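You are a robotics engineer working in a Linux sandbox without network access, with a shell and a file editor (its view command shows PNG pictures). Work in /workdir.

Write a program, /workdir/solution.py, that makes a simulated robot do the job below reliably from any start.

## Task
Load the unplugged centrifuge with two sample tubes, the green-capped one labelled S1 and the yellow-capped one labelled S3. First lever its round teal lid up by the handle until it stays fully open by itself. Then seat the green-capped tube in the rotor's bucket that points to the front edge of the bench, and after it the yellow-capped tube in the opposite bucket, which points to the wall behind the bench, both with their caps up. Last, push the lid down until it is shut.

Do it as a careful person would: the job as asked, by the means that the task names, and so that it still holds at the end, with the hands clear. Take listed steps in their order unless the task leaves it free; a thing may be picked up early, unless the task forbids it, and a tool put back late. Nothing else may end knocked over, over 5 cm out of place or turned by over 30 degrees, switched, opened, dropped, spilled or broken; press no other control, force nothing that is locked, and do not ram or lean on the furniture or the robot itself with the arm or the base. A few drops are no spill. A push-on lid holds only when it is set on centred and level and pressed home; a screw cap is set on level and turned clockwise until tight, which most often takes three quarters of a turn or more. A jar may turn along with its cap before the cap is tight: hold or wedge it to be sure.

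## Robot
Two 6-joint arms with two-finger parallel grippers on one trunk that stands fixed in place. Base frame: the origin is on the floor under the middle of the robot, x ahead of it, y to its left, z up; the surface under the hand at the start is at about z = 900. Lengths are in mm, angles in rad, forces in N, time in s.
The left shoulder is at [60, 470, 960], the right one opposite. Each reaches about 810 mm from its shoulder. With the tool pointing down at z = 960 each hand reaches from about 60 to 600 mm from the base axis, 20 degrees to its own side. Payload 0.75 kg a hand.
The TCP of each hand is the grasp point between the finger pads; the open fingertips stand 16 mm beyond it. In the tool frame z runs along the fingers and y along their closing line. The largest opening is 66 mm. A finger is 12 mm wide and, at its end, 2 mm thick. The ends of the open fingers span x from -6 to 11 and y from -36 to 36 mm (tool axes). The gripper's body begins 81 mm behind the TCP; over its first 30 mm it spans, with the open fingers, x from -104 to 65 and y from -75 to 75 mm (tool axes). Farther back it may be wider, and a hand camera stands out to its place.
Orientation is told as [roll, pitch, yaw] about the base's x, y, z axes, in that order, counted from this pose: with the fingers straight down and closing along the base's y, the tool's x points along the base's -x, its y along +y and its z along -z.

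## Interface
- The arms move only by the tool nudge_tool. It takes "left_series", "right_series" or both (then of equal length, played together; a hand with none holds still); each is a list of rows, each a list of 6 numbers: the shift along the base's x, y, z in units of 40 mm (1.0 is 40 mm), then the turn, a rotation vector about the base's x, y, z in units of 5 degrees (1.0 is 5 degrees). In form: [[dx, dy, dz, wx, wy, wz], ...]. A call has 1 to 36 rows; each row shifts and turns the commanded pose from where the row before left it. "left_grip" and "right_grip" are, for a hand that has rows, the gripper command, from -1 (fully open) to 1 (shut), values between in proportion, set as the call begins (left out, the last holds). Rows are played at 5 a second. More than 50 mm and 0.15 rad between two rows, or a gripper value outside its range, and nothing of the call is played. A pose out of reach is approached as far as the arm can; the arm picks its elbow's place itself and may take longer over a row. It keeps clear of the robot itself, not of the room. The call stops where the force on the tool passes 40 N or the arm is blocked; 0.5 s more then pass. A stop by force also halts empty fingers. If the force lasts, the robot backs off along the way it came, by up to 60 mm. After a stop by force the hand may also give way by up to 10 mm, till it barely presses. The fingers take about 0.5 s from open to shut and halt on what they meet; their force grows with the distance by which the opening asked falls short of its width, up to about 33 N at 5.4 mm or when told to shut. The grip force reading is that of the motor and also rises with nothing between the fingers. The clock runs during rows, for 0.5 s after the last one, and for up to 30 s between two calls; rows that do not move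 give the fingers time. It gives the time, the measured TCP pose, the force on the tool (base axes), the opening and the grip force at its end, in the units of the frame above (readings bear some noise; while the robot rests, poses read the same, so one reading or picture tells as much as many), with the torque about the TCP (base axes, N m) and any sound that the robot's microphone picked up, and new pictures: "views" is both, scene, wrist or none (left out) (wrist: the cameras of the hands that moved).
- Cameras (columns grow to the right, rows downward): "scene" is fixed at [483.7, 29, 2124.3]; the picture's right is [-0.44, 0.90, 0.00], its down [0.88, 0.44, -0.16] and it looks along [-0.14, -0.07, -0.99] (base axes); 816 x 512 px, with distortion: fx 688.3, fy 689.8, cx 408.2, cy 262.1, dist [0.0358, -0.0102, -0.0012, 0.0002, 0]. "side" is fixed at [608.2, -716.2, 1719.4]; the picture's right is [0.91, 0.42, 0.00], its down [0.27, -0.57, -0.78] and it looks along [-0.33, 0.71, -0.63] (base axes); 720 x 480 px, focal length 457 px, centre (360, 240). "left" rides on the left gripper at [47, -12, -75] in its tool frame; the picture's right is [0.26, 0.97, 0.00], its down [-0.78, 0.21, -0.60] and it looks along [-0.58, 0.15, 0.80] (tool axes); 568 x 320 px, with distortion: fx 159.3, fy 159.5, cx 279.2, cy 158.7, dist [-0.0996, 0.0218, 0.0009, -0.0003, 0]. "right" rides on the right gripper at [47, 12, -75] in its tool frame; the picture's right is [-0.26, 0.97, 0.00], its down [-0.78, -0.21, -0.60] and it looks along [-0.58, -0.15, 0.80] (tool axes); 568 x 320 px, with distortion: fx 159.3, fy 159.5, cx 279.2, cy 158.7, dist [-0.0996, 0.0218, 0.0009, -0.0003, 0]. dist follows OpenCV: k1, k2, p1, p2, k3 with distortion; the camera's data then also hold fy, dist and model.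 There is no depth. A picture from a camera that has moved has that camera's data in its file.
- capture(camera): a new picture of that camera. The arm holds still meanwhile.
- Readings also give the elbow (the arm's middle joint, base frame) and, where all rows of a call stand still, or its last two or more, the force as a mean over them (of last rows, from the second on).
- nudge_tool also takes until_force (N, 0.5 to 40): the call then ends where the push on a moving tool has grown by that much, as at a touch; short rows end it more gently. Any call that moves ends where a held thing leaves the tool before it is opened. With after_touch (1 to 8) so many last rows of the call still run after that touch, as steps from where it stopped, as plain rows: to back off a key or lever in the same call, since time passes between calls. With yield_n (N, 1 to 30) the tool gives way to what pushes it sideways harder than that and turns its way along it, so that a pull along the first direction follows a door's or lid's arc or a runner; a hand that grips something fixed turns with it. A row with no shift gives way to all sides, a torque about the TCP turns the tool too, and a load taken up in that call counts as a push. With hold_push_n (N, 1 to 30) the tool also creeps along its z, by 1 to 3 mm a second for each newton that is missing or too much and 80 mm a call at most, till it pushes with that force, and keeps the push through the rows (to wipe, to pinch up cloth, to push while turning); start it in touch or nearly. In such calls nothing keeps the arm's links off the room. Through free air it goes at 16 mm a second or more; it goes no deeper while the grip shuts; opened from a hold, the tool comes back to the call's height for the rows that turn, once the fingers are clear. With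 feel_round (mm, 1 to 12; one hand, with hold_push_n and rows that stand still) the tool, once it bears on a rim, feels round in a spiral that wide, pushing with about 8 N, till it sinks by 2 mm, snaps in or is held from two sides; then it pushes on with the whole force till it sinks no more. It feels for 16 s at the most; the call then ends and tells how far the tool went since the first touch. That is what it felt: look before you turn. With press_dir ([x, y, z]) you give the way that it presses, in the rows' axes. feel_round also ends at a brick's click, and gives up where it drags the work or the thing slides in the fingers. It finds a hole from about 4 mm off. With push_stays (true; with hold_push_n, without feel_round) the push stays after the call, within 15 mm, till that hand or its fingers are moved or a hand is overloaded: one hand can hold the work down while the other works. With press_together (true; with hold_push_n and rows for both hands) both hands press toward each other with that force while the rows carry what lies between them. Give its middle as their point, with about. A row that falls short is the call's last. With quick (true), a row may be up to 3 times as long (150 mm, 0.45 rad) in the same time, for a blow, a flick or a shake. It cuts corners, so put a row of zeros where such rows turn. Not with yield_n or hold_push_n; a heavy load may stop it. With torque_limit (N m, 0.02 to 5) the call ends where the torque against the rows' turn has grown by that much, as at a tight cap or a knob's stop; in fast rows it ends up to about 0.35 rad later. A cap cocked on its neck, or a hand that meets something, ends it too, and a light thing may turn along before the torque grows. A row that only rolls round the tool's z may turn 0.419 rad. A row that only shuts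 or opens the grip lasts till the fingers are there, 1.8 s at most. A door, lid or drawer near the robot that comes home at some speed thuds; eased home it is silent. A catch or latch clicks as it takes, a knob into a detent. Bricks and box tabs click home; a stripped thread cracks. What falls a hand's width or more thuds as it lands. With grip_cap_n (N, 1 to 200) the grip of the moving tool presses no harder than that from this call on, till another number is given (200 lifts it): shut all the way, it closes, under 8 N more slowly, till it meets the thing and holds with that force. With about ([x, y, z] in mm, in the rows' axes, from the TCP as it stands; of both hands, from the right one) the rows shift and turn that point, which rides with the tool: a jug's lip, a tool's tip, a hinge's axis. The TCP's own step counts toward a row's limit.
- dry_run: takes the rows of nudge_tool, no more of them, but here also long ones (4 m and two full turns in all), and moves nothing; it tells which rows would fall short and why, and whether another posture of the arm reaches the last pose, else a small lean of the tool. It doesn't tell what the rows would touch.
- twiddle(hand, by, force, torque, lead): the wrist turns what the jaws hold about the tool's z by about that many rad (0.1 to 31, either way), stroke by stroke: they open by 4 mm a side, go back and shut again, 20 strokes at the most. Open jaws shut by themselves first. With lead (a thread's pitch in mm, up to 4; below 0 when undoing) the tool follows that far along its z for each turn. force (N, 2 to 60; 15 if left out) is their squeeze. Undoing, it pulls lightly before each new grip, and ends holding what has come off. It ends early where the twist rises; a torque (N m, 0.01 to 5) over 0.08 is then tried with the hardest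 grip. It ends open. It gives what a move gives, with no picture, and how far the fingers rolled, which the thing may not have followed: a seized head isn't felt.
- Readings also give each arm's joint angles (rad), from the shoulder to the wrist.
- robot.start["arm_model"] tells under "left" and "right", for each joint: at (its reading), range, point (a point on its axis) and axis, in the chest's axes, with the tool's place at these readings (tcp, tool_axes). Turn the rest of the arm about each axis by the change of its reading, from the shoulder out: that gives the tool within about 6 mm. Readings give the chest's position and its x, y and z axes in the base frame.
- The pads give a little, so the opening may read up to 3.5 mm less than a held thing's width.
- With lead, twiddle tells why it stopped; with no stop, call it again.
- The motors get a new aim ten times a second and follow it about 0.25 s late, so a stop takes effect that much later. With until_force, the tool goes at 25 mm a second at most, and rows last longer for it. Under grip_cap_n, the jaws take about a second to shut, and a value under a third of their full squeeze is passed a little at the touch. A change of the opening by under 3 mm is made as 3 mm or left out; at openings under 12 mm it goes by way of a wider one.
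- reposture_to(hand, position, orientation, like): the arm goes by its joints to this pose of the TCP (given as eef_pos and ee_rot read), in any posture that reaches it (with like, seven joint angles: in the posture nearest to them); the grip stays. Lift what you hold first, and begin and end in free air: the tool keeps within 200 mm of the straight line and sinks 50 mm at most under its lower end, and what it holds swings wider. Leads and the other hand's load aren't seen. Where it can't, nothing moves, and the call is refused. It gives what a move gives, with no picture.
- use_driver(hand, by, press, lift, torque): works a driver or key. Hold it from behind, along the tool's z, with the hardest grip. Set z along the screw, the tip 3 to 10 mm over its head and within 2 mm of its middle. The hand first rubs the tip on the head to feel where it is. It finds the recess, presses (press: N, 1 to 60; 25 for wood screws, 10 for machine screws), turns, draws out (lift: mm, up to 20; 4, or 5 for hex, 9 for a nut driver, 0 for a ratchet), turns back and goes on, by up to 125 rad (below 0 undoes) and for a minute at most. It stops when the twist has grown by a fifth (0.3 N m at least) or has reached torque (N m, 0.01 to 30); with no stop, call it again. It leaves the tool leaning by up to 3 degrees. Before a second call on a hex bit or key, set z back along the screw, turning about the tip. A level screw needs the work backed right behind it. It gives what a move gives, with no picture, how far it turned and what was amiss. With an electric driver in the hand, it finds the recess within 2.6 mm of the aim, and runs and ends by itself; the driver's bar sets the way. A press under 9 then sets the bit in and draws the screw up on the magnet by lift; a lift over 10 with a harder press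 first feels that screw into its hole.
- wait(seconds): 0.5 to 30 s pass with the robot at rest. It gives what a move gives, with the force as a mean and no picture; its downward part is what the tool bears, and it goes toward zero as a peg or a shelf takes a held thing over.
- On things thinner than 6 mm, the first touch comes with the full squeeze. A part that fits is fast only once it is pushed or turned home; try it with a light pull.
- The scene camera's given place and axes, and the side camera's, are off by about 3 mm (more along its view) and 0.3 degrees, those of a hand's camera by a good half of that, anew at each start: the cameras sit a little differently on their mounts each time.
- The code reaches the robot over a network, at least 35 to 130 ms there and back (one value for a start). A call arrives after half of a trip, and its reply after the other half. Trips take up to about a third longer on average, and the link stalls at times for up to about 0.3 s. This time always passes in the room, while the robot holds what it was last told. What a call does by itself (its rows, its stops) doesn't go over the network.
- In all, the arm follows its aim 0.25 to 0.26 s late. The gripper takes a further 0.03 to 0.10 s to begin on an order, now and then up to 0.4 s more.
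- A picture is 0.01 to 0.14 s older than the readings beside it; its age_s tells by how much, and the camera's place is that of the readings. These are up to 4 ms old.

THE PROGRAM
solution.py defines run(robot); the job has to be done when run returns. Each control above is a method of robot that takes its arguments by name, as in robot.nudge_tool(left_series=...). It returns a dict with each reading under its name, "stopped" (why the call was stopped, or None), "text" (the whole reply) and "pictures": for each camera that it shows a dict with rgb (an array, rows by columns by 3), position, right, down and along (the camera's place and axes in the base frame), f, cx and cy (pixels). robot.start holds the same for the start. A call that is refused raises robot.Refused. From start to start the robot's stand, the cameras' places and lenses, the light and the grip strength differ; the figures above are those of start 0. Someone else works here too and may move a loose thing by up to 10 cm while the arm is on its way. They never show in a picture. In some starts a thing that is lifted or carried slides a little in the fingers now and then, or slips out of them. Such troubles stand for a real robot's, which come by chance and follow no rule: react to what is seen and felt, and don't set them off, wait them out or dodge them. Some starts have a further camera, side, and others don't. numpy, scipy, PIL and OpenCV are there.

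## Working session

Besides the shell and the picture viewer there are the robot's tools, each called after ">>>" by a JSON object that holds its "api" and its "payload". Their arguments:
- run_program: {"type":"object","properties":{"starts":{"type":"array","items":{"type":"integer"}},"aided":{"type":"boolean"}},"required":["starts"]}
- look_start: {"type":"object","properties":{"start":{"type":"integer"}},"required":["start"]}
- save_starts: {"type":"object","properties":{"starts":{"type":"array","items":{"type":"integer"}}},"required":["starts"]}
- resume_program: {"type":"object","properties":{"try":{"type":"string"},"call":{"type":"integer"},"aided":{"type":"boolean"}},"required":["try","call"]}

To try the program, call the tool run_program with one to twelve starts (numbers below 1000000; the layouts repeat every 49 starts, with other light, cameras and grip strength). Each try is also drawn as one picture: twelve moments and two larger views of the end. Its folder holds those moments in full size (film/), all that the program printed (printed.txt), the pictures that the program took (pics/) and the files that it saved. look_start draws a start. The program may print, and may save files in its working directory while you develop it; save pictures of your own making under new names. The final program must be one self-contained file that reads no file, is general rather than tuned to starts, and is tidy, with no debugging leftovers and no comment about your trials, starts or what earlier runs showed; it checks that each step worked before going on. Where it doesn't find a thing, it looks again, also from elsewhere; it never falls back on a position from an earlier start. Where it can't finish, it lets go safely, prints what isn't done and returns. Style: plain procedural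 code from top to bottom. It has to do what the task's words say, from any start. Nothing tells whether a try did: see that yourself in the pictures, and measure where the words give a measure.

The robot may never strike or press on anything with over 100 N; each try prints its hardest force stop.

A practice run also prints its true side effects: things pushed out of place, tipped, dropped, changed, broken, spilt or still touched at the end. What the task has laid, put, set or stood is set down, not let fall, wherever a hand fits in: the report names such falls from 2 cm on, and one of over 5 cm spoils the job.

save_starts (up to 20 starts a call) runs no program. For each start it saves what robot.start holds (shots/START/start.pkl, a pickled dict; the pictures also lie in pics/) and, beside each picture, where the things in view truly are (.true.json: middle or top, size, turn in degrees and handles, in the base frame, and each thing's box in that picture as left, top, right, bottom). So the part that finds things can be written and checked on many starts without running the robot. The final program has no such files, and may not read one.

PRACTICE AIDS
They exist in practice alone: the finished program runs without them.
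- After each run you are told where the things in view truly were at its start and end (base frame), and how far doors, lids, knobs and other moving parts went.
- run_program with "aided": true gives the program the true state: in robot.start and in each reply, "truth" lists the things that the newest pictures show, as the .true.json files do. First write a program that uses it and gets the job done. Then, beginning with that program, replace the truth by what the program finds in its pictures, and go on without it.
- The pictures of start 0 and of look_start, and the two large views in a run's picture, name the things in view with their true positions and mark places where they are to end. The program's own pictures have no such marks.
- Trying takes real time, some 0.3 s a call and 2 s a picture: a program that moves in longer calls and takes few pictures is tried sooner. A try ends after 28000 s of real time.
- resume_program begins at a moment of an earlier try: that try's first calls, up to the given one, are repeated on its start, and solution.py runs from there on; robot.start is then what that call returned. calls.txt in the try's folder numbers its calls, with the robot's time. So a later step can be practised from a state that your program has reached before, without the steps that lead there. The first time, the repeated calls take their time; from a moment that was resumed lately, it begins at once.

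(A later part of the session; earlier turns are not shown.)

```bash
cd /workdir && ls && wc -l src/*.py dev/*.py && cat src/a_geometry.py src/b_vision.py
```

```text
a.png
b.png
build.py
cam.py
col.py
dev
dv.py
jl.py
kin.py
m.png
mont.py
pics
pr.sh
runs
shots
solution.py
src
start0
summ.py
x1.py
x10.py
x11.py
x12.py
x13.py
x14.py
x2.py
x3.py
x4.py
x5.py
x6.py
x7.py
x8.py
x9.py
   71 src/a_geometry.py
  239 src/b_vision.py
  123 src/d_shapes.py
  131 src/e_find.py
  233 src/f_arm.py
   39 src/f_search.py
  115 src/g_lid.py
  236 src/h_tubes.py
   29 src/i_run.py
    1 dev/full.py
   70 dev/harness.py
   53 dev/lib0.py
   22 dev/p1.py
   27 dev/p2.py
    6 dev/p3.py
   21 dev/p4.py
   20 dev/p5.py
   23 dev/t1.py
   28 dev/t2.py
   22 dev/t3.py
   32 dev/t4.py
   16 dev/t5.py
   47 dev/t6.py
 1604 total
import cv2
import numpy as np
from scipy.spatial.transform import Rotation

X, Y, Z = np.eye(3)


# ---------------------------------------------------------------- geometry

def unit(v):
    v = np.asarray(v, float)
    return v / np.maximum(np.linalg.norm(v, axis=-1, keepdims=True), 1e-9)


def length(v):
    return float(np.linalg.norm(v))


def turn(vector):
    return cv2.Rodrigues(np.array(vector, float))[0]


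def turn_vector(matrix):
    return Rotation.from_matrix(matrix).as_rotvec()


def turn_between(a, b):
    """The rotation vector of the shortest turn from direction a to direction b."""
    axis = np.cross(a, b)
    return unit(axis) * np.arctan2(length(axis), a @ b)


def pose(place, axes=np.eye(3)):
    result = np.eye(4)
    result[:3, :3], result[:3, 3] = axes, place
    return result


def pose_along(place, z, y):
    """The pose with that z axis and its y axis as near to y as can be."""
    z = unit(z)
    y = unit(y - z * (y @ z))
    return pose(place, np.column_stack([np.cross(y, z), y, z]))


def apply(frame, points):
    return np.asarray(points, float) @ frame[:3, :3].T + frame[:3, 3]


def inverse(frame):
    return pose(-frame[:3, :3].T @ frame[:3, 3], frame[:3, :3].T)


def motion(shift, rotation, pivot):
    """The rigid motion that turns about pivot and then shifts."""
    axes = turn(rotation)
    return pose(pivot - axes @ pivot + shift, axes)


def heading(angle):
    return np.array([np.cos(angle), np.sin(angle), 0.0])


def bearing(v):
    return float(np.arctan2(v[1], v[0]))


def wrapped(angle, period=2 * np.pi):
    return (angle + period / 2) % period - period / 2


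# ---------------------------------------------------------------- cameras

def make_view(picture):
    """A picture with its lens, its pose and an empty mask of hidden pixels."""
    axes = np.column_stack([picture["right"], picture["down"], picture["along"]])
    rgb = np.asarray(picture["rgb"], np.float32)
    return {"rgb": rgb,
            "pose": pose(picture["position"], Rotation.from_matrix(axes).as_matrix()),
            "focal": np.array([picture["f"], picture.get("fy", picture["f"])]),
            "centre": np.array([picture["cx"], picture["cy"]]),
            "dist": np.array(picture.get("dist", np.zeros(5)), float),
            "hidden": np.zeros(rgb.shape[:2], np.uint8)}


def scene_view(robot):
    return make_view(robot.capture(camera="scene")["pictures"]["scene"])


def moved_view(view, change):
    return dict(view, pose=change @ view["pose"])


def seen_from(frame, view):
    """The view in the coordinates of a thing that has that pose."""
    return moved_view(view, inverse(frame))


def eye(view):
    return view["pose"][:3, 3]


def project(view, points):
    """Pixels of the points, and which of them lie in front of the lens."""
    local = apply(inverse(view["pose"]), np.atleast_2d(points))
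    off_axis = np.hypot(local[:, 0], local[:, 1])
    depth = np.maximum(local[:, 2], np.maximum(off_axis / 2.6, 1e-3))
    x, y = local[:, 0] / depth, local[:, 1] / depth
    k1, k2, p1, p2, k3 = view["dist"]
    r2 = x * x + y * y
    gain = 1 + r2 * (k1 + r2 * (k2 + r2 * k3))
    bent = np.column_stack([x * gain + 2 * p1 * x * y + p2 * (r2 + 2 * x * x),
                            y * gain + p1 * (r2 + 2 * y * y) + 2 * p2 * x * y])
    return bent * view["focal"] + view["centre"], local[:, 2] >= depth


def rays(view, pixels):
    bent = (np.asarray(pixels, float).reshape(-1, 1, 2) - view["centre"]) / view["focal"]
    flat = cv2.undistortPointsIter(bent, np.eye(3), view["dist"], None, None, (3, 40, 1e-8)).reshape(-1, 2)
    return unit(np.column_stack([flat, np.ones(len(flat))])) @ view["pose"][:3, :3].T


def at_height(view, pixels, height):
    ways = rays(view, pixels)
    return eye(view) + ways * ((height - eye(view)[2]) / np.minimum(ways[:, 2], -1e-3))[:, None]


def sample(image, pixels, mode=cv2.INTER_LINEAR):
    """The image at a two-dimensional array of pixels."""
    return cv2.remap(image, pixels.astype(np.float32), None, mode, borderMode=cv2.BORDER_REPLICATE)


def in_sight(view, pixels):
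    """Which of a two-dimensional array of pixels are in the picture and not hidden."""
    rows, columns = view["hidden"].shape
    inside = (pixels.min(axis=-1) > 2) & (pixels[..., 0] < columns - 3) & (pixels[..., 1] < rows - 3)
    return inside & (sample(view["hidden"], pixels, cv2.INTER_NEAREST) == 0)


def hiding(view, solids, margin=3):
    """The view with the pixels hidden that convex solids (arrays of corners) cover."""
    hidden = view["hidden"].copy()
    for corners in solids:
        chords = np.linspace(corners[:, None], corners[None, :], 4).reshape(-1, 3)
        pixels, ahead = project(view, chords)
        if ahead.sum() > 2:
            hull = cv2.convexHull(np.round(pixels[ahead]).astype(np.int32))
            cv2.fillConvexPoly(hidden, hull, 1)
            cv2.polylines(hidden, [hull], True, 1, 2 * margin + 1)
    return dict(view, hidden=hidden)


# ---------------------------------------------------------------- fitting outlines to pictures
# An outline is an array with a row for each edge point: its place, its tangent, the way to the edge's outer
# side, the colour step from inner to outer side (ANY where it is not known) and its weight (0 where unseen).

EDGE_NOISE = 0.7
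ANY = np.zeros(3)
LIGHTER = unit([1, 1, 1])
REDDER = unit([1, -0.35, -0.65])
LESS_GREEN = unit([0.55, -1, 0.45])


def edge_points(places, tangent, outward, step, weight=1.0):
    edges = np.empty((len(places), 13))
    edges[:, :3], edges[:, 3:6], edges[:, 6:9], edges[:, 9:12], edges[:, 12] = places, tangent, outward, step, weight
    return edges


def circle_edges(centre, radius, count, step, weight=1.0):
    """A circle about an axis along z."""
    angles = (np.arange(count) + 0.5) * 2 * np.pi / count
    outward = np.column_stack([np.cos(angles), np.sin(angles), np.zeros(count)])
    return edge_points(centre + radius * outward, np.cross(Z, outward), outward, step, weight)


def rod_edges(start, end, radius, viewer, count, step, weight=1.0):
    """The two sides of a cylinder as they are seen from viewer."""
    start, end = np.asarray(start, float), np.asarray(end, float)
    axis = unit(end - start)
    toward = viewer - start - axis * ((viewer - start) @ axis)
    near = min(radius / max(length(toward), 1e-6), 1.0)
    sides = [near * unit(toward) + sign * np.sqrt(1 - near ** 2) * np.cross(axis, unit(toward)) for sign in (1, -1)]
    return np.vstack([edge_points(np.linspace(start, end, count) + radius * side, axis, side, step,
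                                  weight * (near < 0.9)) for side in sides])


def lathe_edges(profile, viewer, count, step):
    """The outline, seen from viewer, of a convex solid turned about z. Its profile lists (radius, height) upward."""
    corners = np.vstack([[0, profile[0][1]], profile, [0, profile[-1][1]]])
    normals = unit(np.diff(corners, axis=0))[:, ::-1] * [1, -1]
    rings = []
    for (radius, height), below, above in zip(profile, normals, normals[1:]):
        ring = circle_edges(height * Z, radius, count, step)
        faces = [ring[:, 6:9] * normal[0] + Z * normal[1] for normal in (below, above)]
        seen = [np.sum((viewer - ring[:, :3]) * face, axis=1) > 0 for face in faces]
        ring[:, 6:9], ring[:, 12] = faces[0] + faces[1], seen[0] != seen[1]
        rings.append(ring)
    return np.vstack(rings)


def traced(view, edges):
    """Pixels, outward normals and weights of an outline in a view."""
    pixels, ahead = project(view, edges[:, :3])
    along = unit(project(view, edges[:, :3] + 0.05 * edges[:, 3:6])[0] - pixels)
    normals = np.column_stack([along[:, 1], -along[:, 0]])
    outward = project(view, edges[:, :3] + 0.05 * edges[:, 6:9])[0] - pixels
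    normals[np.sum(normals * outward, axis=1) < 0] *= -1
    return pixels, normals, edges[:, 12] * ahead


def contrast(image, pixels, normals, steps, reach):
    """The relative colour step across each edge point (first axis) at several pixels (second axis)."""
    outer = sample(image, pixels + reach * normals[:, None])
    inner = sample(image, pixels - reach * normals[:, None])
    change = (outer - inner) / (0.5 * (outer + inner).mean(axis=-1, keepdims=True) + 40)
    expected = np.einsum("nmc,nc->nm", change, steps)
    return np.where(steps.any(axis=1)[:, None], expected, np.linalg.norm(change, axis=-1))


def linearised(outlines, values, spread):
    """For each view: itself, the traced outline, its colour steps and its pixels' change per spread."""
    base = outlines(values)
    varied = [outlines(values + 0.01 * spread * axis) for axis in np.eye(len(values))]
    result = []
    for index, (view, edges) in enumerate(base):
        pixels, normals, weights = traced(view, edges)
        slopes = np.stack([project(v[index][0], v[index][1][:, :3])[0] - pixels for v in varied], axis=-1) / 0.01
        keep = weights > 0
        if keep.any():
            result.append((view, pixels[keep], normals[keep], weights[keep], edges[keep, 9:12], slopes[keep]))
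    return result


def search_outlines(outlines, spread, values, first_blur, rng):
    """A coarse random search round the values for those at which the outlines lie on edges."""
    size, middle = len(spread), values / spread
    trials = middle + rng.normal(size=(2500, size)) * rng.uniform(0.3, 1.3, (2500, 1))
    for blur in np.geomspace(first_blur, 0.8, 5):
        score = -0.5 * np.sum(trials ** 2, axis=1)
        for view, pixels, normals, weights, steps, slopes in linearised(outlines, middle * spread, spread):
            tried = pixels[:, None] + np.swapaxes(slopes @ (trials - middle).T, 1, 2)
            found = contrast(cv2.GaussianBlur(view["rgb"], (0, 0), blur), tried, normals, steps, blur + 0.3)
            score += 0.5 * weights @ np.where(in_sight(view, tried), found / (np.abs(found) + 0.12), 0.2)
        best = trials[np.argsort(-score)[:30]]
        middle = best[0]
        jitter = rng.multivariate_normal(np.zeros(size), np.atleast_2d(np.cov(best.T)) + 1e-4 * np.eye(size), 1200)
        trials = np.vstack([best, best[rng.integers(30, size=1200)] + jitter * rng.uniform(0.1, 0.7, (1200, 1))])
    return middle * spread


def nearest_edges(view, pixels, normals, steps, reach):
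    """For each point, the offset along its normal to the best edge, and how clear that edge is (0 to 1)."""
    offsets = np.arange(-reach - 0.5, reach + 0.75, 0.5)
    tried = pixels[:, None] + offsets[:, None] * normals[:, None]
    colours = sample(view["rgb"], tried + 0.8 * normals[:, None], cv2.INTER_CUBIC)
    behind = sample(view["rgb"], tried - 0.8 * normals[:, None], cv2.INTER_CUBIC)
    change = (colours - behind) / (colours.mean(axis=(1, 2), keepdims=True) + 40)
    found = np.where(steps.any(axis=1)[:, None], np.einsum("nmc,nc->nm", change, steps),
                     np.linalg.norm(change, axis=-1))
    before, here, after = found[:, :-2], found[:, 1:-1], found[:, 2:]
    peaks = (here >= before) & (here > after) & (here > 0.03) & in_sight(view, tried)[:, 1:-1]
    clearness = peaks * here ** 2 / (here ** 2 + 0.08 ** 2)
    liking = clearness * np.abs(here) ** 0.3 * np.exp(-0.5 * (offsets[1:-1] / reach) ** 2)
    pick = np.arange(len(pixels)), np.argmax(liking, axis=1)
    bend = np.minimum(before[pick] - 2 * here[pick] + after[pick], -1e-6)
    fraction = np.clip(0.5 * (before[pick] - after[pick]) / bend, -0.5, 0.5)
    return offsets[1:-1][pick[1]] + 0.5 * fraction, clearness[pick]


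def refine_outlines(outlines, spread, values):
    """Robust least squares on the edges near the outlines, with the spread as a prior about zero."""
    size = len(spread)
    for reach, scale in ((3, 1.5), (2.5, 1.0), (2, 0.7), (1.5, 0.5), (1.5, 0.5)):
        slopes, offsets, weights, expected = [np.zeros((0, size))], [[]], [[]], 0.0
        for view, pixels, normals, weight, steps, slope in linearised(outlines, values, spread):
            offset, clearness = nearest_edges(view, pixels, normals, steps, reach)
            weight = weight * in_sight(view, pixels[None])[0]
            expected += weight.sum()
            slopes.append(np.einsum("nc,ncd->nd", normals, slope))
            offsets.append(offset)
            weights.append(weight * clearness)
        slopes, offsets, weights = np.vstack(slopes), np.concatenate(offsets), np.concatenate(weights)
        step = np.zeros(size)
        for _ in range(4):
            trust = weights / (1 + ((offsets - slopes @ step) / (2 * scale)) ** 2) ** 2
            information = (slopes.T * trust) @ slopes / EDGE_NOISE ** 2 + np.eye(size)
            step = np.linalg.solve(information, (slopes.T * trust) @ offsets / EDGE_NOISE ** 2 - values / spread)
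        values = values + step * spread
    return {"values": values, "covariance": np.linalg.inv(information) * np.outer(spread, spread),
            "support": trust.sum(), "share": trust.sum() / max(expected, 1.0),
            "score": trust.sum() - 0.25 * expected - np.sum((values / spread) ** 2)}


def fit_outlines(outlines, spread, searches=2):
    """The values for which outlines(values), a list of (view, outline), best matches the pictures."""
    spread = np.asarray(spread, float)
    rng = np.random.default_rng(1)
    best = refine_outlines(outlines, spread, np.zeros(len(spread)))
    for search in range(searches):
        guess = search_outlines(outlines, spread, best["values"] * (search % 3 == 2), 2.0 + 1.5 * (search % 2), rng)
        best = max(best, refine_outlines(outlines, spread, guess), key=lambda fit: fit["score"])
    return best


def match(view, edges):
    """How much of an outline has a clear edge close by."""
    pixels, normals, weights = traced(view, edges)
    offsets, clearness = nearest_edges(view, pixels, normals, edges[:, 9:12], 2.5)
    return weights @ (clearness / (1 + (offsets / 2) ** 2))
```

```bash
cd /workdir && cat src/d_shapes.py src/e_find.py
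```

```text
# ---------------------------------------------------------------- the shapes of the things, each in its own frame

BENCH = 900.0
FULL_OPENING, FINGER_TIP = 66.0, 17.0

# A finger, in the tool's frame and with y counted from its pad: its corners in the hand camera's picture.
FINGER_CORNERS = np.array([[19.8, 20.2, -34], [9.2, 0.2, 17], [-1.5, 0.5, 17], [-23.1, 5.1, -54]])
FINGER_HULL = np.array([[x, y, z] for xs, ys, z in (((-3, 9), (0, 2), 17), ((-17, 20), (5, 20), -34),
                                                    ((-23, 26), (5, 27), -54), ((-22, 22), (5, 45), -81))
                        for x in xs for y in ys])

# The stand: origin on the bench under its middle, y along its long side.
STAND_SIZE = np.array([78.0, 170.0, 30.0])
STAND_HOLES = [np.array([x, y, STAND_SIZE[2]]) for x in (-19, 19) for y in (-60, -20, 20, 60)]
HOLE_RADIUS, STAND_BEVEL = 9.0, 0.4

# A tube: origin in the middle of its cap, z from the foot to the cap.
CAP_RADIUS, CAP_HALF_HEIGHT = 9.5, 5.0
TUBE_RADIUS, TUBE_FOOT, TUBE_BEVEL = 8.0, -61.5, 0.8

# The centrifuge: origin on the bench under the rotor's axis, y toward the hinge. The lid's parts as when it is shut.
LID_RADIUS, LID_HEIGHT = 118.0, 163.2
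LID_PROFILE = [(LID_RADIUS, 157.0), (LID_RADIUS, LID_HEIGHT), (100.0, 168.0), (40.0, 174.0)]
WINDOW_RADIUS, WINDOW_HEIGHT = 15.0, 175.0
HINGE = np.array([0.0, 134.0, 157.0])
HANDLE = np.array([0.0, -88.3, 201.0])
HANDLE_RADIUS, HANDLE_HALF_LENGTH = 4.7, 44.5
RIM_HEIGHT, RIM_RADIUS, GASKET_RADII = 152.8, 99.7, (105.2, 111.9)
BUCKET_ORBIT, BUCKET_RADII, BUCKET_TOP, BUCKET_FLOOR = 55.0, (9.0, 12.0), 111.5, 80.0


def box(low, high):
    return np.array([[x, y, z] for x in (low[0], high[0]) for y in (low[1], high[1]) for z in (low[2], high[2])], float)


def drum(radius, low, high):
    return np.array([radius * heading(a) + z * Z for a in np.arange(12) * np.pi / 6 for z in (low, high)])


def placed(frame, solids):
    return [apply(frame, corners) for corners in solids]


def finger_solids(opening):
    return [(FINGER_HULL + opening / 2 * Y) * [1, side, 1] for side in (1, -1)]


def tube_solids():
    return [drum(CAP_RADIUS, -CAP_HALF_HEIGHT, CAP_HALF_HEIGHT), drum(TUBE_RADIUS, TUBE_FOOT, 0)]


def lid_solids():
    return [drum(LID_RADIUS + 3, HINGE[2], LID_HEIGHT)]


def lid_turn(angle):
    return motion(0, -angle * X, HINGE)


def finger_outline(view):
    edges = []
    for start, end, outward, count in zip(FINGER_CORNERS, FINGER_CORNERS[1:], (X + Y, Z - Y, -X - Y), (12, 6, 14)):
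        places = np.linspace(start, end, count + 2)[1:-1] + FULL_OPENING / 2 * Y
        for mirror in (np.ones(3), X - Y + Z):
            edges.append(edge_points(places * mirror, unit(end - start) * mirror, outward * mirror, LIGHTER))
    return view, np.vstack(edges)


def stand_outline(view):
    edges = [circle_edges(hole, HOLE_RADIUS, 12, LIGHTER) for hole in STAND_HOLES]
    for outward in (X, Y, -X, -Y):
        along = np.cross(Z, outward)
        side = STAND_SIZE * (outward / 2 + np.outer(np.linspace(-0.45, 0.45, 12), along))
        if (eye(view) - side[0]) @ outward > 0:
            edges.append(edge_points(side, along, outward - Z, -REDDER, 0.3))
        else:
            edges.append(edge_points(side + STAND_SIZE * Z - STAND_BEVEL * (outward + Z), along, outward + Z, -REDDER))
    return view, np.vstack(edges)


def tube_outline(view):
    viewer = eye(view)
    cap = lathe_edges([(CAP_RADIUS, -CAP_HALF_HEIGHT), (CAP_RADIUS - 0.3, CAP_HALF_HEIGHT)], viewer, 24, LESS_GREEN)
    top_seen = unit(viewer)[2] > 0.2
    cap[:, 12] *= (cap[:, 2] < 0) | (not top_seen)
    foot = lathe_edges([(TUBE_RADIUS - TUBE_BEVEL, TUBE_FOOT), (TUBE_RADIUS, 0)], viewer, 24, ANY)[:24]
    return view, np.vstack([cap, foot, circle_edges(CAP_HALF_HEIGHT * Z, CAP_RADIUS - TUBE_BEVEL, 24, ANY, top_seen),
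                            rod_edges(-4 * Z, 4 * Z, CAP_RADIUS, viewer, 5, LESS_GREEN),
                            rod_edges(-8 * Z, (TUBE_FOOT + 4) * Z, TUBE_RADIUS, viewer, 16, ANY)])


def handle_outline(view):
    viewer, ends = eye(view), [HANDLE + side * HANDLE_HALF_LENGTH * X for side in (-1, 1)]
    edges = np.vstack([rod_edges(end - 8 * Z, end - 26 * Z, HANDLE_RADIUS, viewer, 6, LIGHTER) for end in ends]
                      + [rod_edges(ends[0] + 8 * X, ends[1] - 8 * X, HANDLE_RADIUS, viewer, 14, ANY)])
    edges[:, 12] *= viewer[2] > LID_HEIGHT
    return view, edges


def lid_outline(view):
    window = circle_edges(WINDOW_HEIGHT * Z, WINDOW_RADIUS, 16, REDDER, eye(view)[2] > WINDOW_HEIGHT)
    return view, np.vstack([handle_outline(view)[1], lathe_edges(LID_PROFILE, eye(view), 90, REDDER), window])


def seen_over_rim(viewer, points):
    crossing = points + (viewer - points) * ((RIM_HEIGHT - points[:, 2:]) / (viewer[2] - points[:, 2:]))
    return (np.hypot(crossing[:, 0], crossing[:, 1]) < RIM_RADIUS - 2) | (points[:, 2] > RIM_HEIGHT)


def chamber_outline(view):
    """The gasket and the four buckets, in the rotor's frame."""
    viewer, edges = eye(view), []
    for quarter in range(4):
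        top = BUCKET_ORBIT * heading(quarter * np.pi / 2) + BUCKET_TOP * Z
        far_rim = circle_edges(top, BUCKET_RADII[1], 24, LIGHTER)
        far_rim[:, 12] = np.sum((viewer - far_rim[:, :3]) * far_rim[:, 6:9], axis=1) < 0.15 * length(viewer - top)
        edges += [far_rim, circle_edges(top, BUCKET_RADII[0], 20, LIGHTER),
                  rod_edges(top - 2 * Z, top - 25 * Z, BUCKET_RADII[1], viewer, 6, LIGHTER)]
    buckets = np.vstack(edges)
    buckets[:, 12] *= seen_over_rim(viewer, buckets[:, :3])
    return view, np.vstack([buckets, circle_edges(RIM_HEIGHT * Z, GASKET_RADII[0], 72, -LIGHTER),
                            circle_edges(RIM_HEIGHT * Z, GASKET_RADII[1], 72, LIGHTER)])

# ---------------------------------------------------------------- finding things in a picture

HUES = {"teal": (165, 205), "orange": (18, 56), "green": (100, 165), "yellow": (43, 75)}


def coloured(view, colour):
    """The mask of the pixels of that colour, once the picture's colour cast is taken out."""
    rgb = cv2.GaussianBlur(view["rgb"], (0, 0), 0.8)
    plain = np.vstack([rgb[(rgb.max(axis=2) < 245) & (rgb.min(axis=2) > 0.6 * rgb.max(axis=2) + 5)], np.ones(3)])
    cast = np.median(plain / plain.mean(axis=1, keepdims=True), axis=0).astype(np.float32)
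    hue, saturation, value = cv2.split(cv2.cvtColor(rgb / cast, cv2.COLOR_RGB2HSV))
    low, high = HUES[colour]
    return (hue > low) & (hue < high) & (saturation > 0.28) & (value > 25) & (view["hidden"] == 0)


def patches(view, colour, height):
    """The patches of a colour, largest first, each as points at that height."""
    mask = cv2.morphologyEx(coloured(view, colour).astype(np.uint8), cv2.MORPH_OPEN, np.ones((3, 3)))
    mask = cv2.morphologyEx(mask, cv2.MORPH_CLOSE, np.ones((7, 7)))
    contours = sorted(cv2.findContours(mask, cv2.RETR_EXTERNAL, cv2.CHAIN_APPROX_NONE)[0], key=cv2.contourArea)
    return [at_height(view, contour, height)[:, :2].astype(np.float32) for contour in contours[:-5:-1]]


def on_bench(place, angle):
    return pose([place[0], place[1], BENCH], turn(angle * Z))


def fit_on_bench(view, outline, guess, spread):
    """The pose of a thing that stands on the bench near guess, and the share of its outline that is seen."""
    def moved(values):
        return guess @ pose([values[0], values[1], 0], turn(values[2] * Z))

    fit = fit_outlines(lambda values: [outline(seen_from(moved(values), view))], spread)
    return moved(fit["values"]), fit["share"]


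def find_centrifuge(view):
    """The pose of the centrifuge with its lid shut, or None."""
    for points in patches(view, "teal", BENCH + LID_HEIGHT):
        middle, radius = cv2.minEnclosingCircle(points)
        if 0.8 < radius / LID_RADIUS < 1.4:
            found, _ = fit_on_bench(view, lid_outline, on_bench(middle, 0), [12, 12, 1e-3])
            turned = [found @ pose(0, turn(angle * Z)) for angle in np.radians(np.arange(-180, 180, 4))]
            found = max(turned, key=lambda guess: match(*handle_outline(seen_from(guess, view))))
            found, share = fit_on_bench(view, lid_outline, found, [3, 3, 0.08])
            if share > 0.3:
                return found
    return None


def refind_centrifuge(view, machine, shift=6):
    """Updates the centrifuge's pose, its lid's angle and its rotor's pose. Tells whether they were seen."""
    beside_lid = hiding(view, placed(machine["body"] @ lid_turn(machine["lid"]), lid_solids()))

    def state(values):
        slid = [values[0], values[1], 0, 0, 0]
        return {"body": displaced(machine["body"], np.r_[slid, values[2]]), "lid": machine["lid"] + values[3],
                "rotor": displaced(machine["rotor"], np.r_[slid, values[4]])}

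    def outlines(values):
        now = state(values)
        return [lid_outline(seen_from(now["body"] @ lid_turn(now["lid"]), view)),
                chamber_outline(seen_from(now["rotor"], beside_lid))]

    fit = fit_outlines(outlines, [shift, shift, 0.05, 0.08, 0.2], 3 + shift // 6)
    if fit["share"] > 0.42:
        machine.update(state(fit["values"]))
    return fit["share"] > 0.42


def find_stand(view):
    for points in patches(view, "orange", BENCH + STAND_SIZE[2]):
        middle, (width, depth), degrees = cv2.minAreaRect(points)
        if 0.7 < max(width, depth) / STAND_SIZE[1] < 1.4:
            angle = wrapped(np.radians(degrees + 90 * (width > depth)), np.pi)
            found, share = fit_on_bench(view, stand_outline, on_bench(middle, angle), [6, 6, 0.06])
            if share > 0.4:
                return found
    return None


def cap_spots(view, colour, distance):
    """The pixels that look most like the middle of a cap of that colour so far away, best first."""
    size = CAP_RADIUS * view["focal"][0] / distance
    greenness = -(view["rgb"] @ LESS_GREEN) / (view["rgb"].mean(axis=2) + 30)
    strength = (greenness * coloured(view, colour)).astype(np.float32)
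    spots = cv2.GaussianBlur(strength, (0, 0), 0.5 * size) - 1.2 * cv2.GaussianBlur(strength, (0, 0), 1.2 * size)
    rows, columns = np.nonzero((spots == cv2.dilate(spots, np.ones((9, 9)))) & (spots > 0.015))
    return np.column_stack([columns, rows])[np.argsort(-spots[rows, columns])]


def lying(place, angle):
    """The pose of a lying tube whose cap is at that place and points that way."""
    return pose_along(place, heading(angle), heading(angle - np.pi / 2))


def over_stand(stand, point):
    return bool(np.all(np.abs(apply(inverse(stand), point)[:2]) < STAND_SIZE[:2] / 2))


def fit_lying_tube(view, guess, shift, searches):
    def moved(values):
        return motion([values[0], values[1], 0], values[2] * Z, guess[:3, 3]) @ guess

    fit = fit_outlines(lambda values: [tube_outline(seen_from(moved(values), view))], [shift, shift, 0.08], searches)
    return moved(fit["values"]), fit["share"]


def find_lying_tube(view, colour, stand, within=350):
    """The pose of the tube of that colour on the stand or on the bench round it, or None."""
    guesses = []
    for pixel in cap_spots(view, colour, length(eye(view) - stand[:3, 3]))[:8]:
        for support in (0, STAND_SIZE[2]):
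            cap = at_height(view, pixel, BENCH + support + TUBE_RADIUS)[0]
            tubes = [lying(cap, angle) for angle in np.radians(np.arange(0, 360, 4))]
            tubes = [tube for tube in tubes if over_stand(stand, apply(tube, TUBE_FOOT / 2 * Z)) == (support > 0)]
            if length(cap - stand[:3, 3]) < within:
                guesses += [(match(*tube_outline(seen_from(tube, view))), tube) for tube in tubes]
    fits = [fit_lying_tube(view, guess, 2, 0) for _, guess in sorted(guesses, key=lambda entry: -entry[0])[:8]]
    return max(fits + [(None, 0.35)], key=lambda entry: entry[1])[0]


def fit_held_tube(view, guess, shift, tilt):
    """The pose of a tube in the air near guess, and the share of its outline that is seen."""
    def moved(values):
        return guess @ pose(values[:3], turn([values[3], values[4], 0]))

    fit = fit_outlines(lambda values: [tube_outline(seen_from(moved(values), view))],
                       np.r_[np.ones(3) * shift, np.ones(2) * tilt], 3)
    return moved(fit["values"]), fit["share"]
```

```bash
cd /workdir && cat src/f_arm.py src/f_search.py src/g_lid.py
```

```text
# ---------------------------------------------------------------- moving the arms
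# An arm's "read" pose is what its motors tell. Its "pose" also has what the cameras have shown:
# the "offsets" of its joints and the "error" that these leave over.

JOINTS = [0, 1, 3, 4, 5, 6]
JOINT_PLAY = np.array([3, 28, 10, 4, 5, 4]) / 1000      # how far a joint's aim reverses before the joint does
JOINT_SAG = np.array([-1, -14, -13, 2, 6, 0]) / 1000    # aim minus reading in the middle of that play
JOINT_COST = np.array([100, 5000, 5, 5, 5, 15])
HAND_LENGTH = 200.0
PAD = np.array([3.0, 0.0, 10.0])     # the middle of the finger pads in the tool's frame
WRIST_REACH = 595.0
JOINT_DOUBT = np.radians([1.3, 0.7, 1.1, 3.5, 2.0, 4.5])    # how far a joint may be from its reading
POSE_DOUBT = np.repeat([2.0, 0.01], 3)
METRES = np.repeat([1000.0, 1.0], 3)


def make_arm(robot, hand):
    start = robot.start
    model = start["arm_model"][hand]
    chest = pose(start["chest position"], turn(turn_vector(np.transpose(start["chest axes"]))))
    arm = {"robot": robot, "hand": hand, "sag": JOINT_SAG.copy(), "side": np.zeros(6),
           "offsets": np.zeros(6), "error": np.zeros(6), "doubt": 1.0, "clicks": 0,
           "home": np.array(model["at"])[JOINTS], "range": np.array(model["range"])[JOINTS],
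           "points": apply(chest, model["point"])[JOINTS], "axes": unit(model["axis"])[JOINTS] @ chest[:3, :3].T,
           "tool": chest @ pose(model["tcp"], turn(turn_vector(np.transpose(model["tool_axes"]))))}
    take_reading(arm, start)
    arm["command"], arm["shoulder"] = arm["read"], arm["points"][1]
    view = seen_from(arm["read"], make_view(start["pictures"][hand]))
    fit = fit_outlines(lambda shift: [finger_outline(moved_view(view, pose(shift)))], [1.5] * 3)
    arm["given mount"], arm["mount"] = view["pose"], pose(fit["values"] * (fit["share"] > 0.4)) @ view["pose"]
    return arm


def displaced(frame, values):
    """The pose shifted by the first three values and turned about its own origin by the next three."""
    return motion(values[:3], values[3:6], frame[:3, 3]) @ frame


def difference(start, goal):
    """The six values that displace one pose to another."""
    return np.r_[goal[:3, 3] - start[:3, 3], turn_vector(goal[:3, :3] @ start[:3, :3].T)]


def take_reading(arm, reply):
    hand = arm["hand"]
    axes = Rotation.from_euler("xyz", reply[hand + "_ee_rot"]).as_matrix() @ np.diag([-1.0, 1.0, -1.0])
    arm["joints"], arm["opening"] = np.array(reply[hand + "_joint angles"])[JOINTS], reply[hand + "_finger_gap"]
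    take_pose(arm, pose(reply[hand + "_eef_pos"], axes))


def take_pose(arm, read):
    arm["read"], arm["joints"] = read, posture_read_as(arm, read, arm["joints"])
    arm["pose"] = displaced(read_pose(arm, arm["joints"] + arm["offsets"])[0], arm["error"])


def read_pose(arm, joints):
    """The tool's read pose in a posture, and its Jacobian (metres and rad)."""
    frame, axes, points = np.eye(4), [], []
    for axis, point, angle in zip(arm["axes"], arm["points"], joints - arm["home"]):
        axes.append(frame[:3, :3] @ axis)
        points.append(apply(frame, point))
        frame = frame @ motion(0, axis * angle, point)
    tool = frame @ arm["tool"]
    return tool, np.hstack([np.cross(axes, tool[:3, 3] - points) / 1000, axes]).T


def posture_read_as(arm, read, joints):
    for _ in range(80):
        tool, jacobian = read_pose(arm, joints)
        step = np.linalg.solve(jacobian.T @ jacobian + 1e-5 * np.eye(6), jacobian.T @ (difference(tool, read) / METRES))
        if np.abs(step).max() < 1e-6:
            break
        joints = np.clip(joints + step * min(1.0, 0.25 / np.abs(step).max()), *arm["range"].T)
    return joints


def posture_for(arm, goal, near=None):
    """The joint readings for a pose, next to the given ones or else with the elbow up and the wrist untwisted."""
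    if near is None:
        near = [bearing(apply(goal, -HAND_LENGTH * Z) - arm["shoulder"]) * arm["axes"][0, 2], 0.2, 1.5, 0, 0.8, 0]
    return posture_read_as(arm, displaced(goal, -arm["error"]), near + arm["offsets"]) - arm["offsets"]


def stretch(arm, goal):
    """How far the wrist is from the shoulder with the tool in that pose."""
    return length(apply(goal, -HAND_LENGTH * Z) - arm["shoulder"])


def steps_between(start, goal, pace):
    change = difference(start, goal)
    return max(length(change[:3]) / pace, length(change[3:]) / min(pace / 200, 0.12))


def play(arm, aims, **options):
    """Commands the poses one after the other. Gives the reason if the robot stopped on the way."""
    rows = []
    for aim in aims:
        count = int(steps_between(arm["command"], aim, 45)) + 1
        rows += [(difference(arm["command"], aim) / np.repeat([40, np.radians(5)], 3) / count).tolist()] * count
        arm["command"] = aim
    rows.append([0.0] * 6)
    for first in range(0, len(rows), 36):
        reply = arm["robot"].nudge_tool(**{arm["hand"] + "_series": rows[first:first + 36]}, **options)
        take_reading(arm, reply)
        arm["clicks"] += "click" in reply["text"]
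        if reply["stopped"]:
            arm["command"] = arm["read"]
            return reply["stopped"]
    return None


def drive(arm, postures):
    """Moves through the postures, with each joint aimed beyond its sag and play."""
    aims, previous = [], arm["joints"]
    for joints in postures:
        arm["side"] = np.clip(arm["side"] + (joints - previous) / 0.002, -1, 1)
        aims.append(read_pose(arm, joints + arm["sag"] + arm["side"] * JOINT_PLAY / 2)[0])
        previous = joints
    return play(arm, aims)


def swing(arm, goal, pace=30):
    """Goes to a pose with all joints turning evenly. Tries once more, slowly, if it is stopped."""
    arm["sag"], arm["doubt"] = JOINT_SAG.copy(), max(arm["doubt"], 0.4)
    for slowness in (1, 3):
        start, end = arm["joints"], posture_for(arm, goal)
        way = [read_pose(arm, joints)[0] for joints in np.linspace(start, end, 9)]
        count = max(8 * max(steps_between(a, b, pace) for a, b in zip(way, way[1:])), np.abs(end - start).max() / 0.15)
        if not drive(arm, np.linspace(start, end, int(count * slowness) + 2)[1:]):
            return
    if length(difference(arm["pose"], goal)[:3]) > 30:
        raise RuntimeError(f"the {arm['hand']} arm was stopped on its way")


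def follow(arm, goals):
    """Goes through poses that lie close together."""
    postures = [arm["joints"]]
    for goal in goals:
        postures.append(posture_for(arm, goal, postures[-1]))
    return drive(arm, postures[1:])


def slide(arm, goal, pace=20):
    """Goes to a pose in a straight line."""
    start = arm["pose"]
    parts = np.linspace(0, 1, int(steps_between(start, goal, pace)) + 2)[1:]
    return follow(arm, [displaced(start, part * difference(start, goal)) for part in parts])


def creep(arm, goal, point, rows=2):
    """Brings a point of the tool to where a nearby goal has it, without the shoulder joint, which sticks most."""
    arm["sag"] = posture_read_as(arm, arm["command"], arm["joints"]) - arm["joints"] - arm["side"] * JOINT_PLAY / 2
    jacobian = read_pose(arm, arm["joints"] + arm["offsets"])[1]
    shifts = 1000 * jacobian[:3] + np.cross(jacobian[3:].T, arm["pose"][:3, :3] @ point).T
    wanted = np.r_[apply(goal, point) - apply(arm["pose"], point), 30 * difference(arm["pose"], goal)[3:], np.zeros(6)]
    step = np.linalg.lstsq(np.vstack([shifts, 30 * jacobian[3:], np.diag(JOINT_COST)]), wanted, rcond=None)[0]
    return drive(arm, np.linspace(arm["joints"], arm["joints"] + step, rows + 1)[1:])


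def home_in(arm, goal, within, point=PAD):
    for _ in range(3):
        if length(apply(goal, point) - apply(arm["pose"], point)) < within or creep(arm, goal, point):
            break


def settle(arm, goal, pace, within, point=PAD):
    """Slides to a pose in free air and corrects what the soft joints leave over."""
    if not slide(arm, goal, pace):
        home_in(arm, goal, within, point)


def grip(arm, opening, force=200):
    """Sets the fingers and gives the opening at which they came to rest."""
    order = {arm["hand"] + "_grip": 1 - 2 * opening / FULL_OPENING, "grip_cap_n": force}
    play(arm, [arm["command"]] * 5, **order)
    return arm["opening"]


def backed(frame, distance):
    return frame @ pose(-distance * Z)


def raised(frame, height):
    return pose(height * Z) @ frame


def leaning(place, angle, tilt, roll=0.0):
    """The tool's pose with its fingers tilted from straight down toward a heading."""
    z = heading(angle) * np.sin(tilt) - Z * np.cos(tilt)
    return pose_along(place, z, heading(angle + np.pi / 2)) @ pose(0, turn(roll * Z))


def look(arm):
    """A picture from the hand's camera, in the tool's frame and with the fingers hidden."""
    view = make_view(arm["robot"].capture(camera=arm["hand"])["pictures"][arm["hand"]])
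    take_pose(arm, view["pose"] @ inverse(arm["given mount"]))
    return hiding(dict(view, pose=arm["mount"]), finger_solids(arm["opening"]), 2)


def error_sources(arm):
    """How the hand is displaced by each joint's doubt, and by the doubt that is left beyond these."""
    jacobian = read_pose(arm, arm["joints"] + arm["offsets"])[1]
    return np.hstack([METRES[:, None] * jacobian * JOINT_DOUBT, 2 * np.diag(POSE_DOUBT)])


def hand_spread(arm):
    """The matrix that makes six values of unit spread a likely displacement of the hand."""
    sources = arm["doubt"] * error_sources(arm)
    return np.linalg.cholesky(sources @ sources.T + np.diag(POSE_DOUBT ** 2))


def believe(arm, tool):
    """Takes that for the tool's true pose."""
    blame = np.linalg.pinv(error_sources(arm)) @ difference(arm["pose"], tool)
    arm["offsets"] = arm["offsets"] + JOINT_DOUBT * blame[:6]
    arm["error"] = difference(read_pose(arm, arm["joints"] + arm["offsets"])[0], tool)
    arm["pose"], arm["doubt"] = tool, 0.15


def locate_hand(arm, view, outline, thing, needed=0.3):
    """Corrects the hand's pose by a thing of known pose in its picture. Tells whether the thing was seen."""
    spread = hand_spread(arm)

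    def tool(values):
        return displaced(arm["pose"], spread @ values)

    fit = fit_outlines(lambda values: [outline(seen_from(thing, moved_view(view, tool(values))))],
                       np.ones(6), int(1 + 11 * arm["doubt"]))
    seen = fit["share"] > needed and fit["support"] > 22
    if seen:
        believe(arm, tool(fit["values"]))
    return seen

# ---------------------------------------------------------------- looking for things

def bench_views(arm, roam):
    """Pictures of the bench, one after the other: from the fixed cameras, then from the hand."""
    robot = arm["robot"]
    yield scene_view(robot)
    if "side" in robot.start["pictures"]:
        yield make_view(robot.capture(camera="side")["pictures"]["side"])
    for angle in np.radians([20, 45] if roam else []):
        way = -np.sign(arm["shoulder"][1]) * angle
        swing(arm, leaning(arm["shoulder"] + 350 * heading(way) + 240 * Z, way, np.radians(35)))
        grip(arm, FULL_OPENING)
        yield moved_view(look(arm), arm["pose"])
    yield scene_view(robot)


def survey_centrifuge(arm, machine):
    """Finds the centrifuge, shut or as open as it is supposed to be, and notes its state in machine."""
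    for view in bench_views(arm, not machine):
        if machine and machine["lid"] > 0.1 and any(refind_centrifuge(view, machine, shift) for shift in (6, 50)):
            return True
        body = find_centrifuge(view)
        if body is not None:
            machine.update(body=body, rotor=body, lid=0.0)
            return True
    return False


def survey_tube(arm, colour):
    """The poses of the lying tube of that colour and of the stand, or None for both."""
    stand = None
    for view in bench_views(arm, True):
        found = find_stand(view)
        stand = stand if found is None else found
        tube = None if stand is None else find_lying_tube(view, colour, stand)
        if tube is not None:
            return tube, stand
    return None, None

# ---------------------------------------------------------------- the lid

LID_FULLY_OPEN = np.radians(100)
HANDLE_HOLD = HANDLE - 15 * X
PUSH_SPOT = np.array([-10.0, -50.0, 173.0])


def handle_grasp(arm, centrifuge, angle):
    """The tool's pose on the handle of the lid opened by angle. It turns less than the lid, round the bar."""
    along = unit(HANDLE - apply(inverse(centrifuge), arm["shoulder"]))[0]
    slope = np.radians(38 - np.interp(np.degrees(angle), [0, 5, 25, 45, 100], [0, 0, 20, 34, 45]))
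    z = along * X - np.sqrt(1 - along ** 2) * (np.cos(slope) * Y + np.sin(slope) * Z)
    return centrifuge @ pose_along(apply(lid_turn(angle), HANDLE_HOLD), z, np.cross(X, z))


def lid_push(arm, centrifuge, angle):
    """The tool's pose with its fingertips on the outside of the lid opened by angle."""
    spot = apply(centrifuge @ lid_turn(angle), PUSH_SPOT)
    part = np.clip(angle / LID_FULLY_OPEN, 0, 1)
    toward = (1 - 0.55 * part) * unit(apply(centrifuge, PUSH_SPOT) - arm["shoulder"]) - 0.55 * part * centrifuge[:3, 1]
    return backed(leaning(spot, bearing(toward), np.radians(50 + 40 * part)), 17)


def lid_angle(centrifuge, point, on_lid):
    """The lid's angle when the spot on_lid of it is at that point."""
    now, shut = apply(inverse(centrifuge), point) - HINGE, on_lid - HINGE
    return np.arctan2(now[2], -now[1]) - np.arctan2(shut[2], -shut[1])


def grasp_handle(arm, machine):
    grasp, lid = handle_grasp(arm, machine["body"], machine["lid"]), machine["body"] @ lid_turn(machine["lid"])
    grip(arm, FULL_OPENING)
    for height in (25, 60):
        swing(arm, raised(backed(grasp, 100), height))
        if locate_hand(arm, look(arm), lid_outline, lid):
            break
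    else:
        return False
    settle(arm, raised(backed(grasp, 45), 10), 20, 4)
    if not locate_hand(arm, look(arm), lid_outline, lid):
        return False
    grip(arm, 32)
    settle(arm, grasp, 10, 2.5)
    return grip(arm, 0, 25) > HANDLE_RADIUS


def lever_lid(arm, machine):
    """Leads the handle along its arc until the lid is fully open or the handle is lost."""
    body, aim, arm["sag"] = machine["body"], machine["lid"], JOINT_SAG.copy()
    for _ in range(12):
        lack = LID_FULLY_OPEN - machine["lid"]
        if lack < np.radians(0.7) or arm["opening"] < HANDLE_RADIUS or aim > LID_FULLY_OPEN + np.radians(5):
            break
        step = min(lack - 0.08, 0.6) if lack > 0.14 else min(lack, 0.05)
        angles = np.linspace(aim, aim + step, int(step / 0.02) + 2)[1:]
        stopped = follow(arm, [handle_grasp(arm, body, angle) for angle in angles])
        machine["lid"] = lid_angle(body, arm["pose"][:3, 3], HANDLE)
        aim = machine["lid"] if stopped else angles[-1]
        if machine["lid"] > np.radians(85):
            refind_centrifuge(scene_view(arm["robot"]), machine)
        DBG(arm, None, 'aim %.1f lid %.1f' % (np.degrees(aim), np.degrees(machine["lid"])))


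def pass_over_lid(arm, goal):
    for tool in (arm["pose"], goal):
        way = bearing(apply(tool, -HAND_LENGTH * Z) - arm["shoulder"])
        swing(arm, leaning(arm["shoulder"] + 380 * heading(way) + 440 * Z, way, np.radians(65)))
    swing(arm, goal)


def open_lid(arm, machine):
    for _ in range(4):
        if grasp_handle(arm, machine):
            lever_lid(arm, machine)
        slide(arm, arm["pose"])
        grip(arm, 32)
        slide(arm, backed(arm["pose"], 70), 12)
        if machine["lid"] < np.radians(80):
            slide(arm, raised(backed(arm["pose"], 100), 40))
        if not survey_centrifuge(arm, machine):
            return False
        if machine["lid"] > LID_FULLY_OPEN - np.radians(2):
            return True
    return False


def push_lid(arm, machine):
    """Pushes the lid down with the fingertips. Tells whether its catch clicked or it came to rest on the rim."""
    body, aim, clicks = machine["body"], machine["lid"] + 0.1, arm["clicks"]
    settle(arm, lid_push(arm, body, aim), 15, 4)
    arm["sag"] = JOINT_SAG.copy()
    for _ in range(14):
        step, before = np.clip(aim - 0.17, 0.05, 0.7), machine["lid"]
        angles = np.linspace(aim, aim - step, int(step / 0.025) + 3)[1:]
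        stopped = follow(arm, [lid_push(arm, body, angle) for angle in angles])
        machine["lid"] = lid_angle(body, apply(arm["pose"], FINGER_TIP * Z), PUSH_SPOT)
        aim = machine["lid"] if stopped else angles[-1]
        DBG(arm, None, 'aim %.1f lid %.1f' % (np.degrees(aim), np.degrees(machine["lid"])))
        if before - machine["lid"] < step / 3 and machine["lid"] - aim > (0.05 if arm["clicks"] > clicks else 0.16):
            return machine["lid"] < (0.1 if arm["clicks"] > clicks else 0.04)
    return False


def shut_lid(arm, machine):
    grip(arm, 0)
    pass_over_lid(arm, backed(lid_push(arm, machine["body"], machine["lid"]), 90))
    for _ in range(3):
        locate_hand(arm, look(arm), lid_outline, machine["body"] @ lid_turn(machine["lid"]))
        shut = push_lid(arm, machine)
        slide(arm, raised(backed(arm["pose"], 70), 50))
        if shut:
            return True
        survey_centrifuge(arm, machine)
    return False
```

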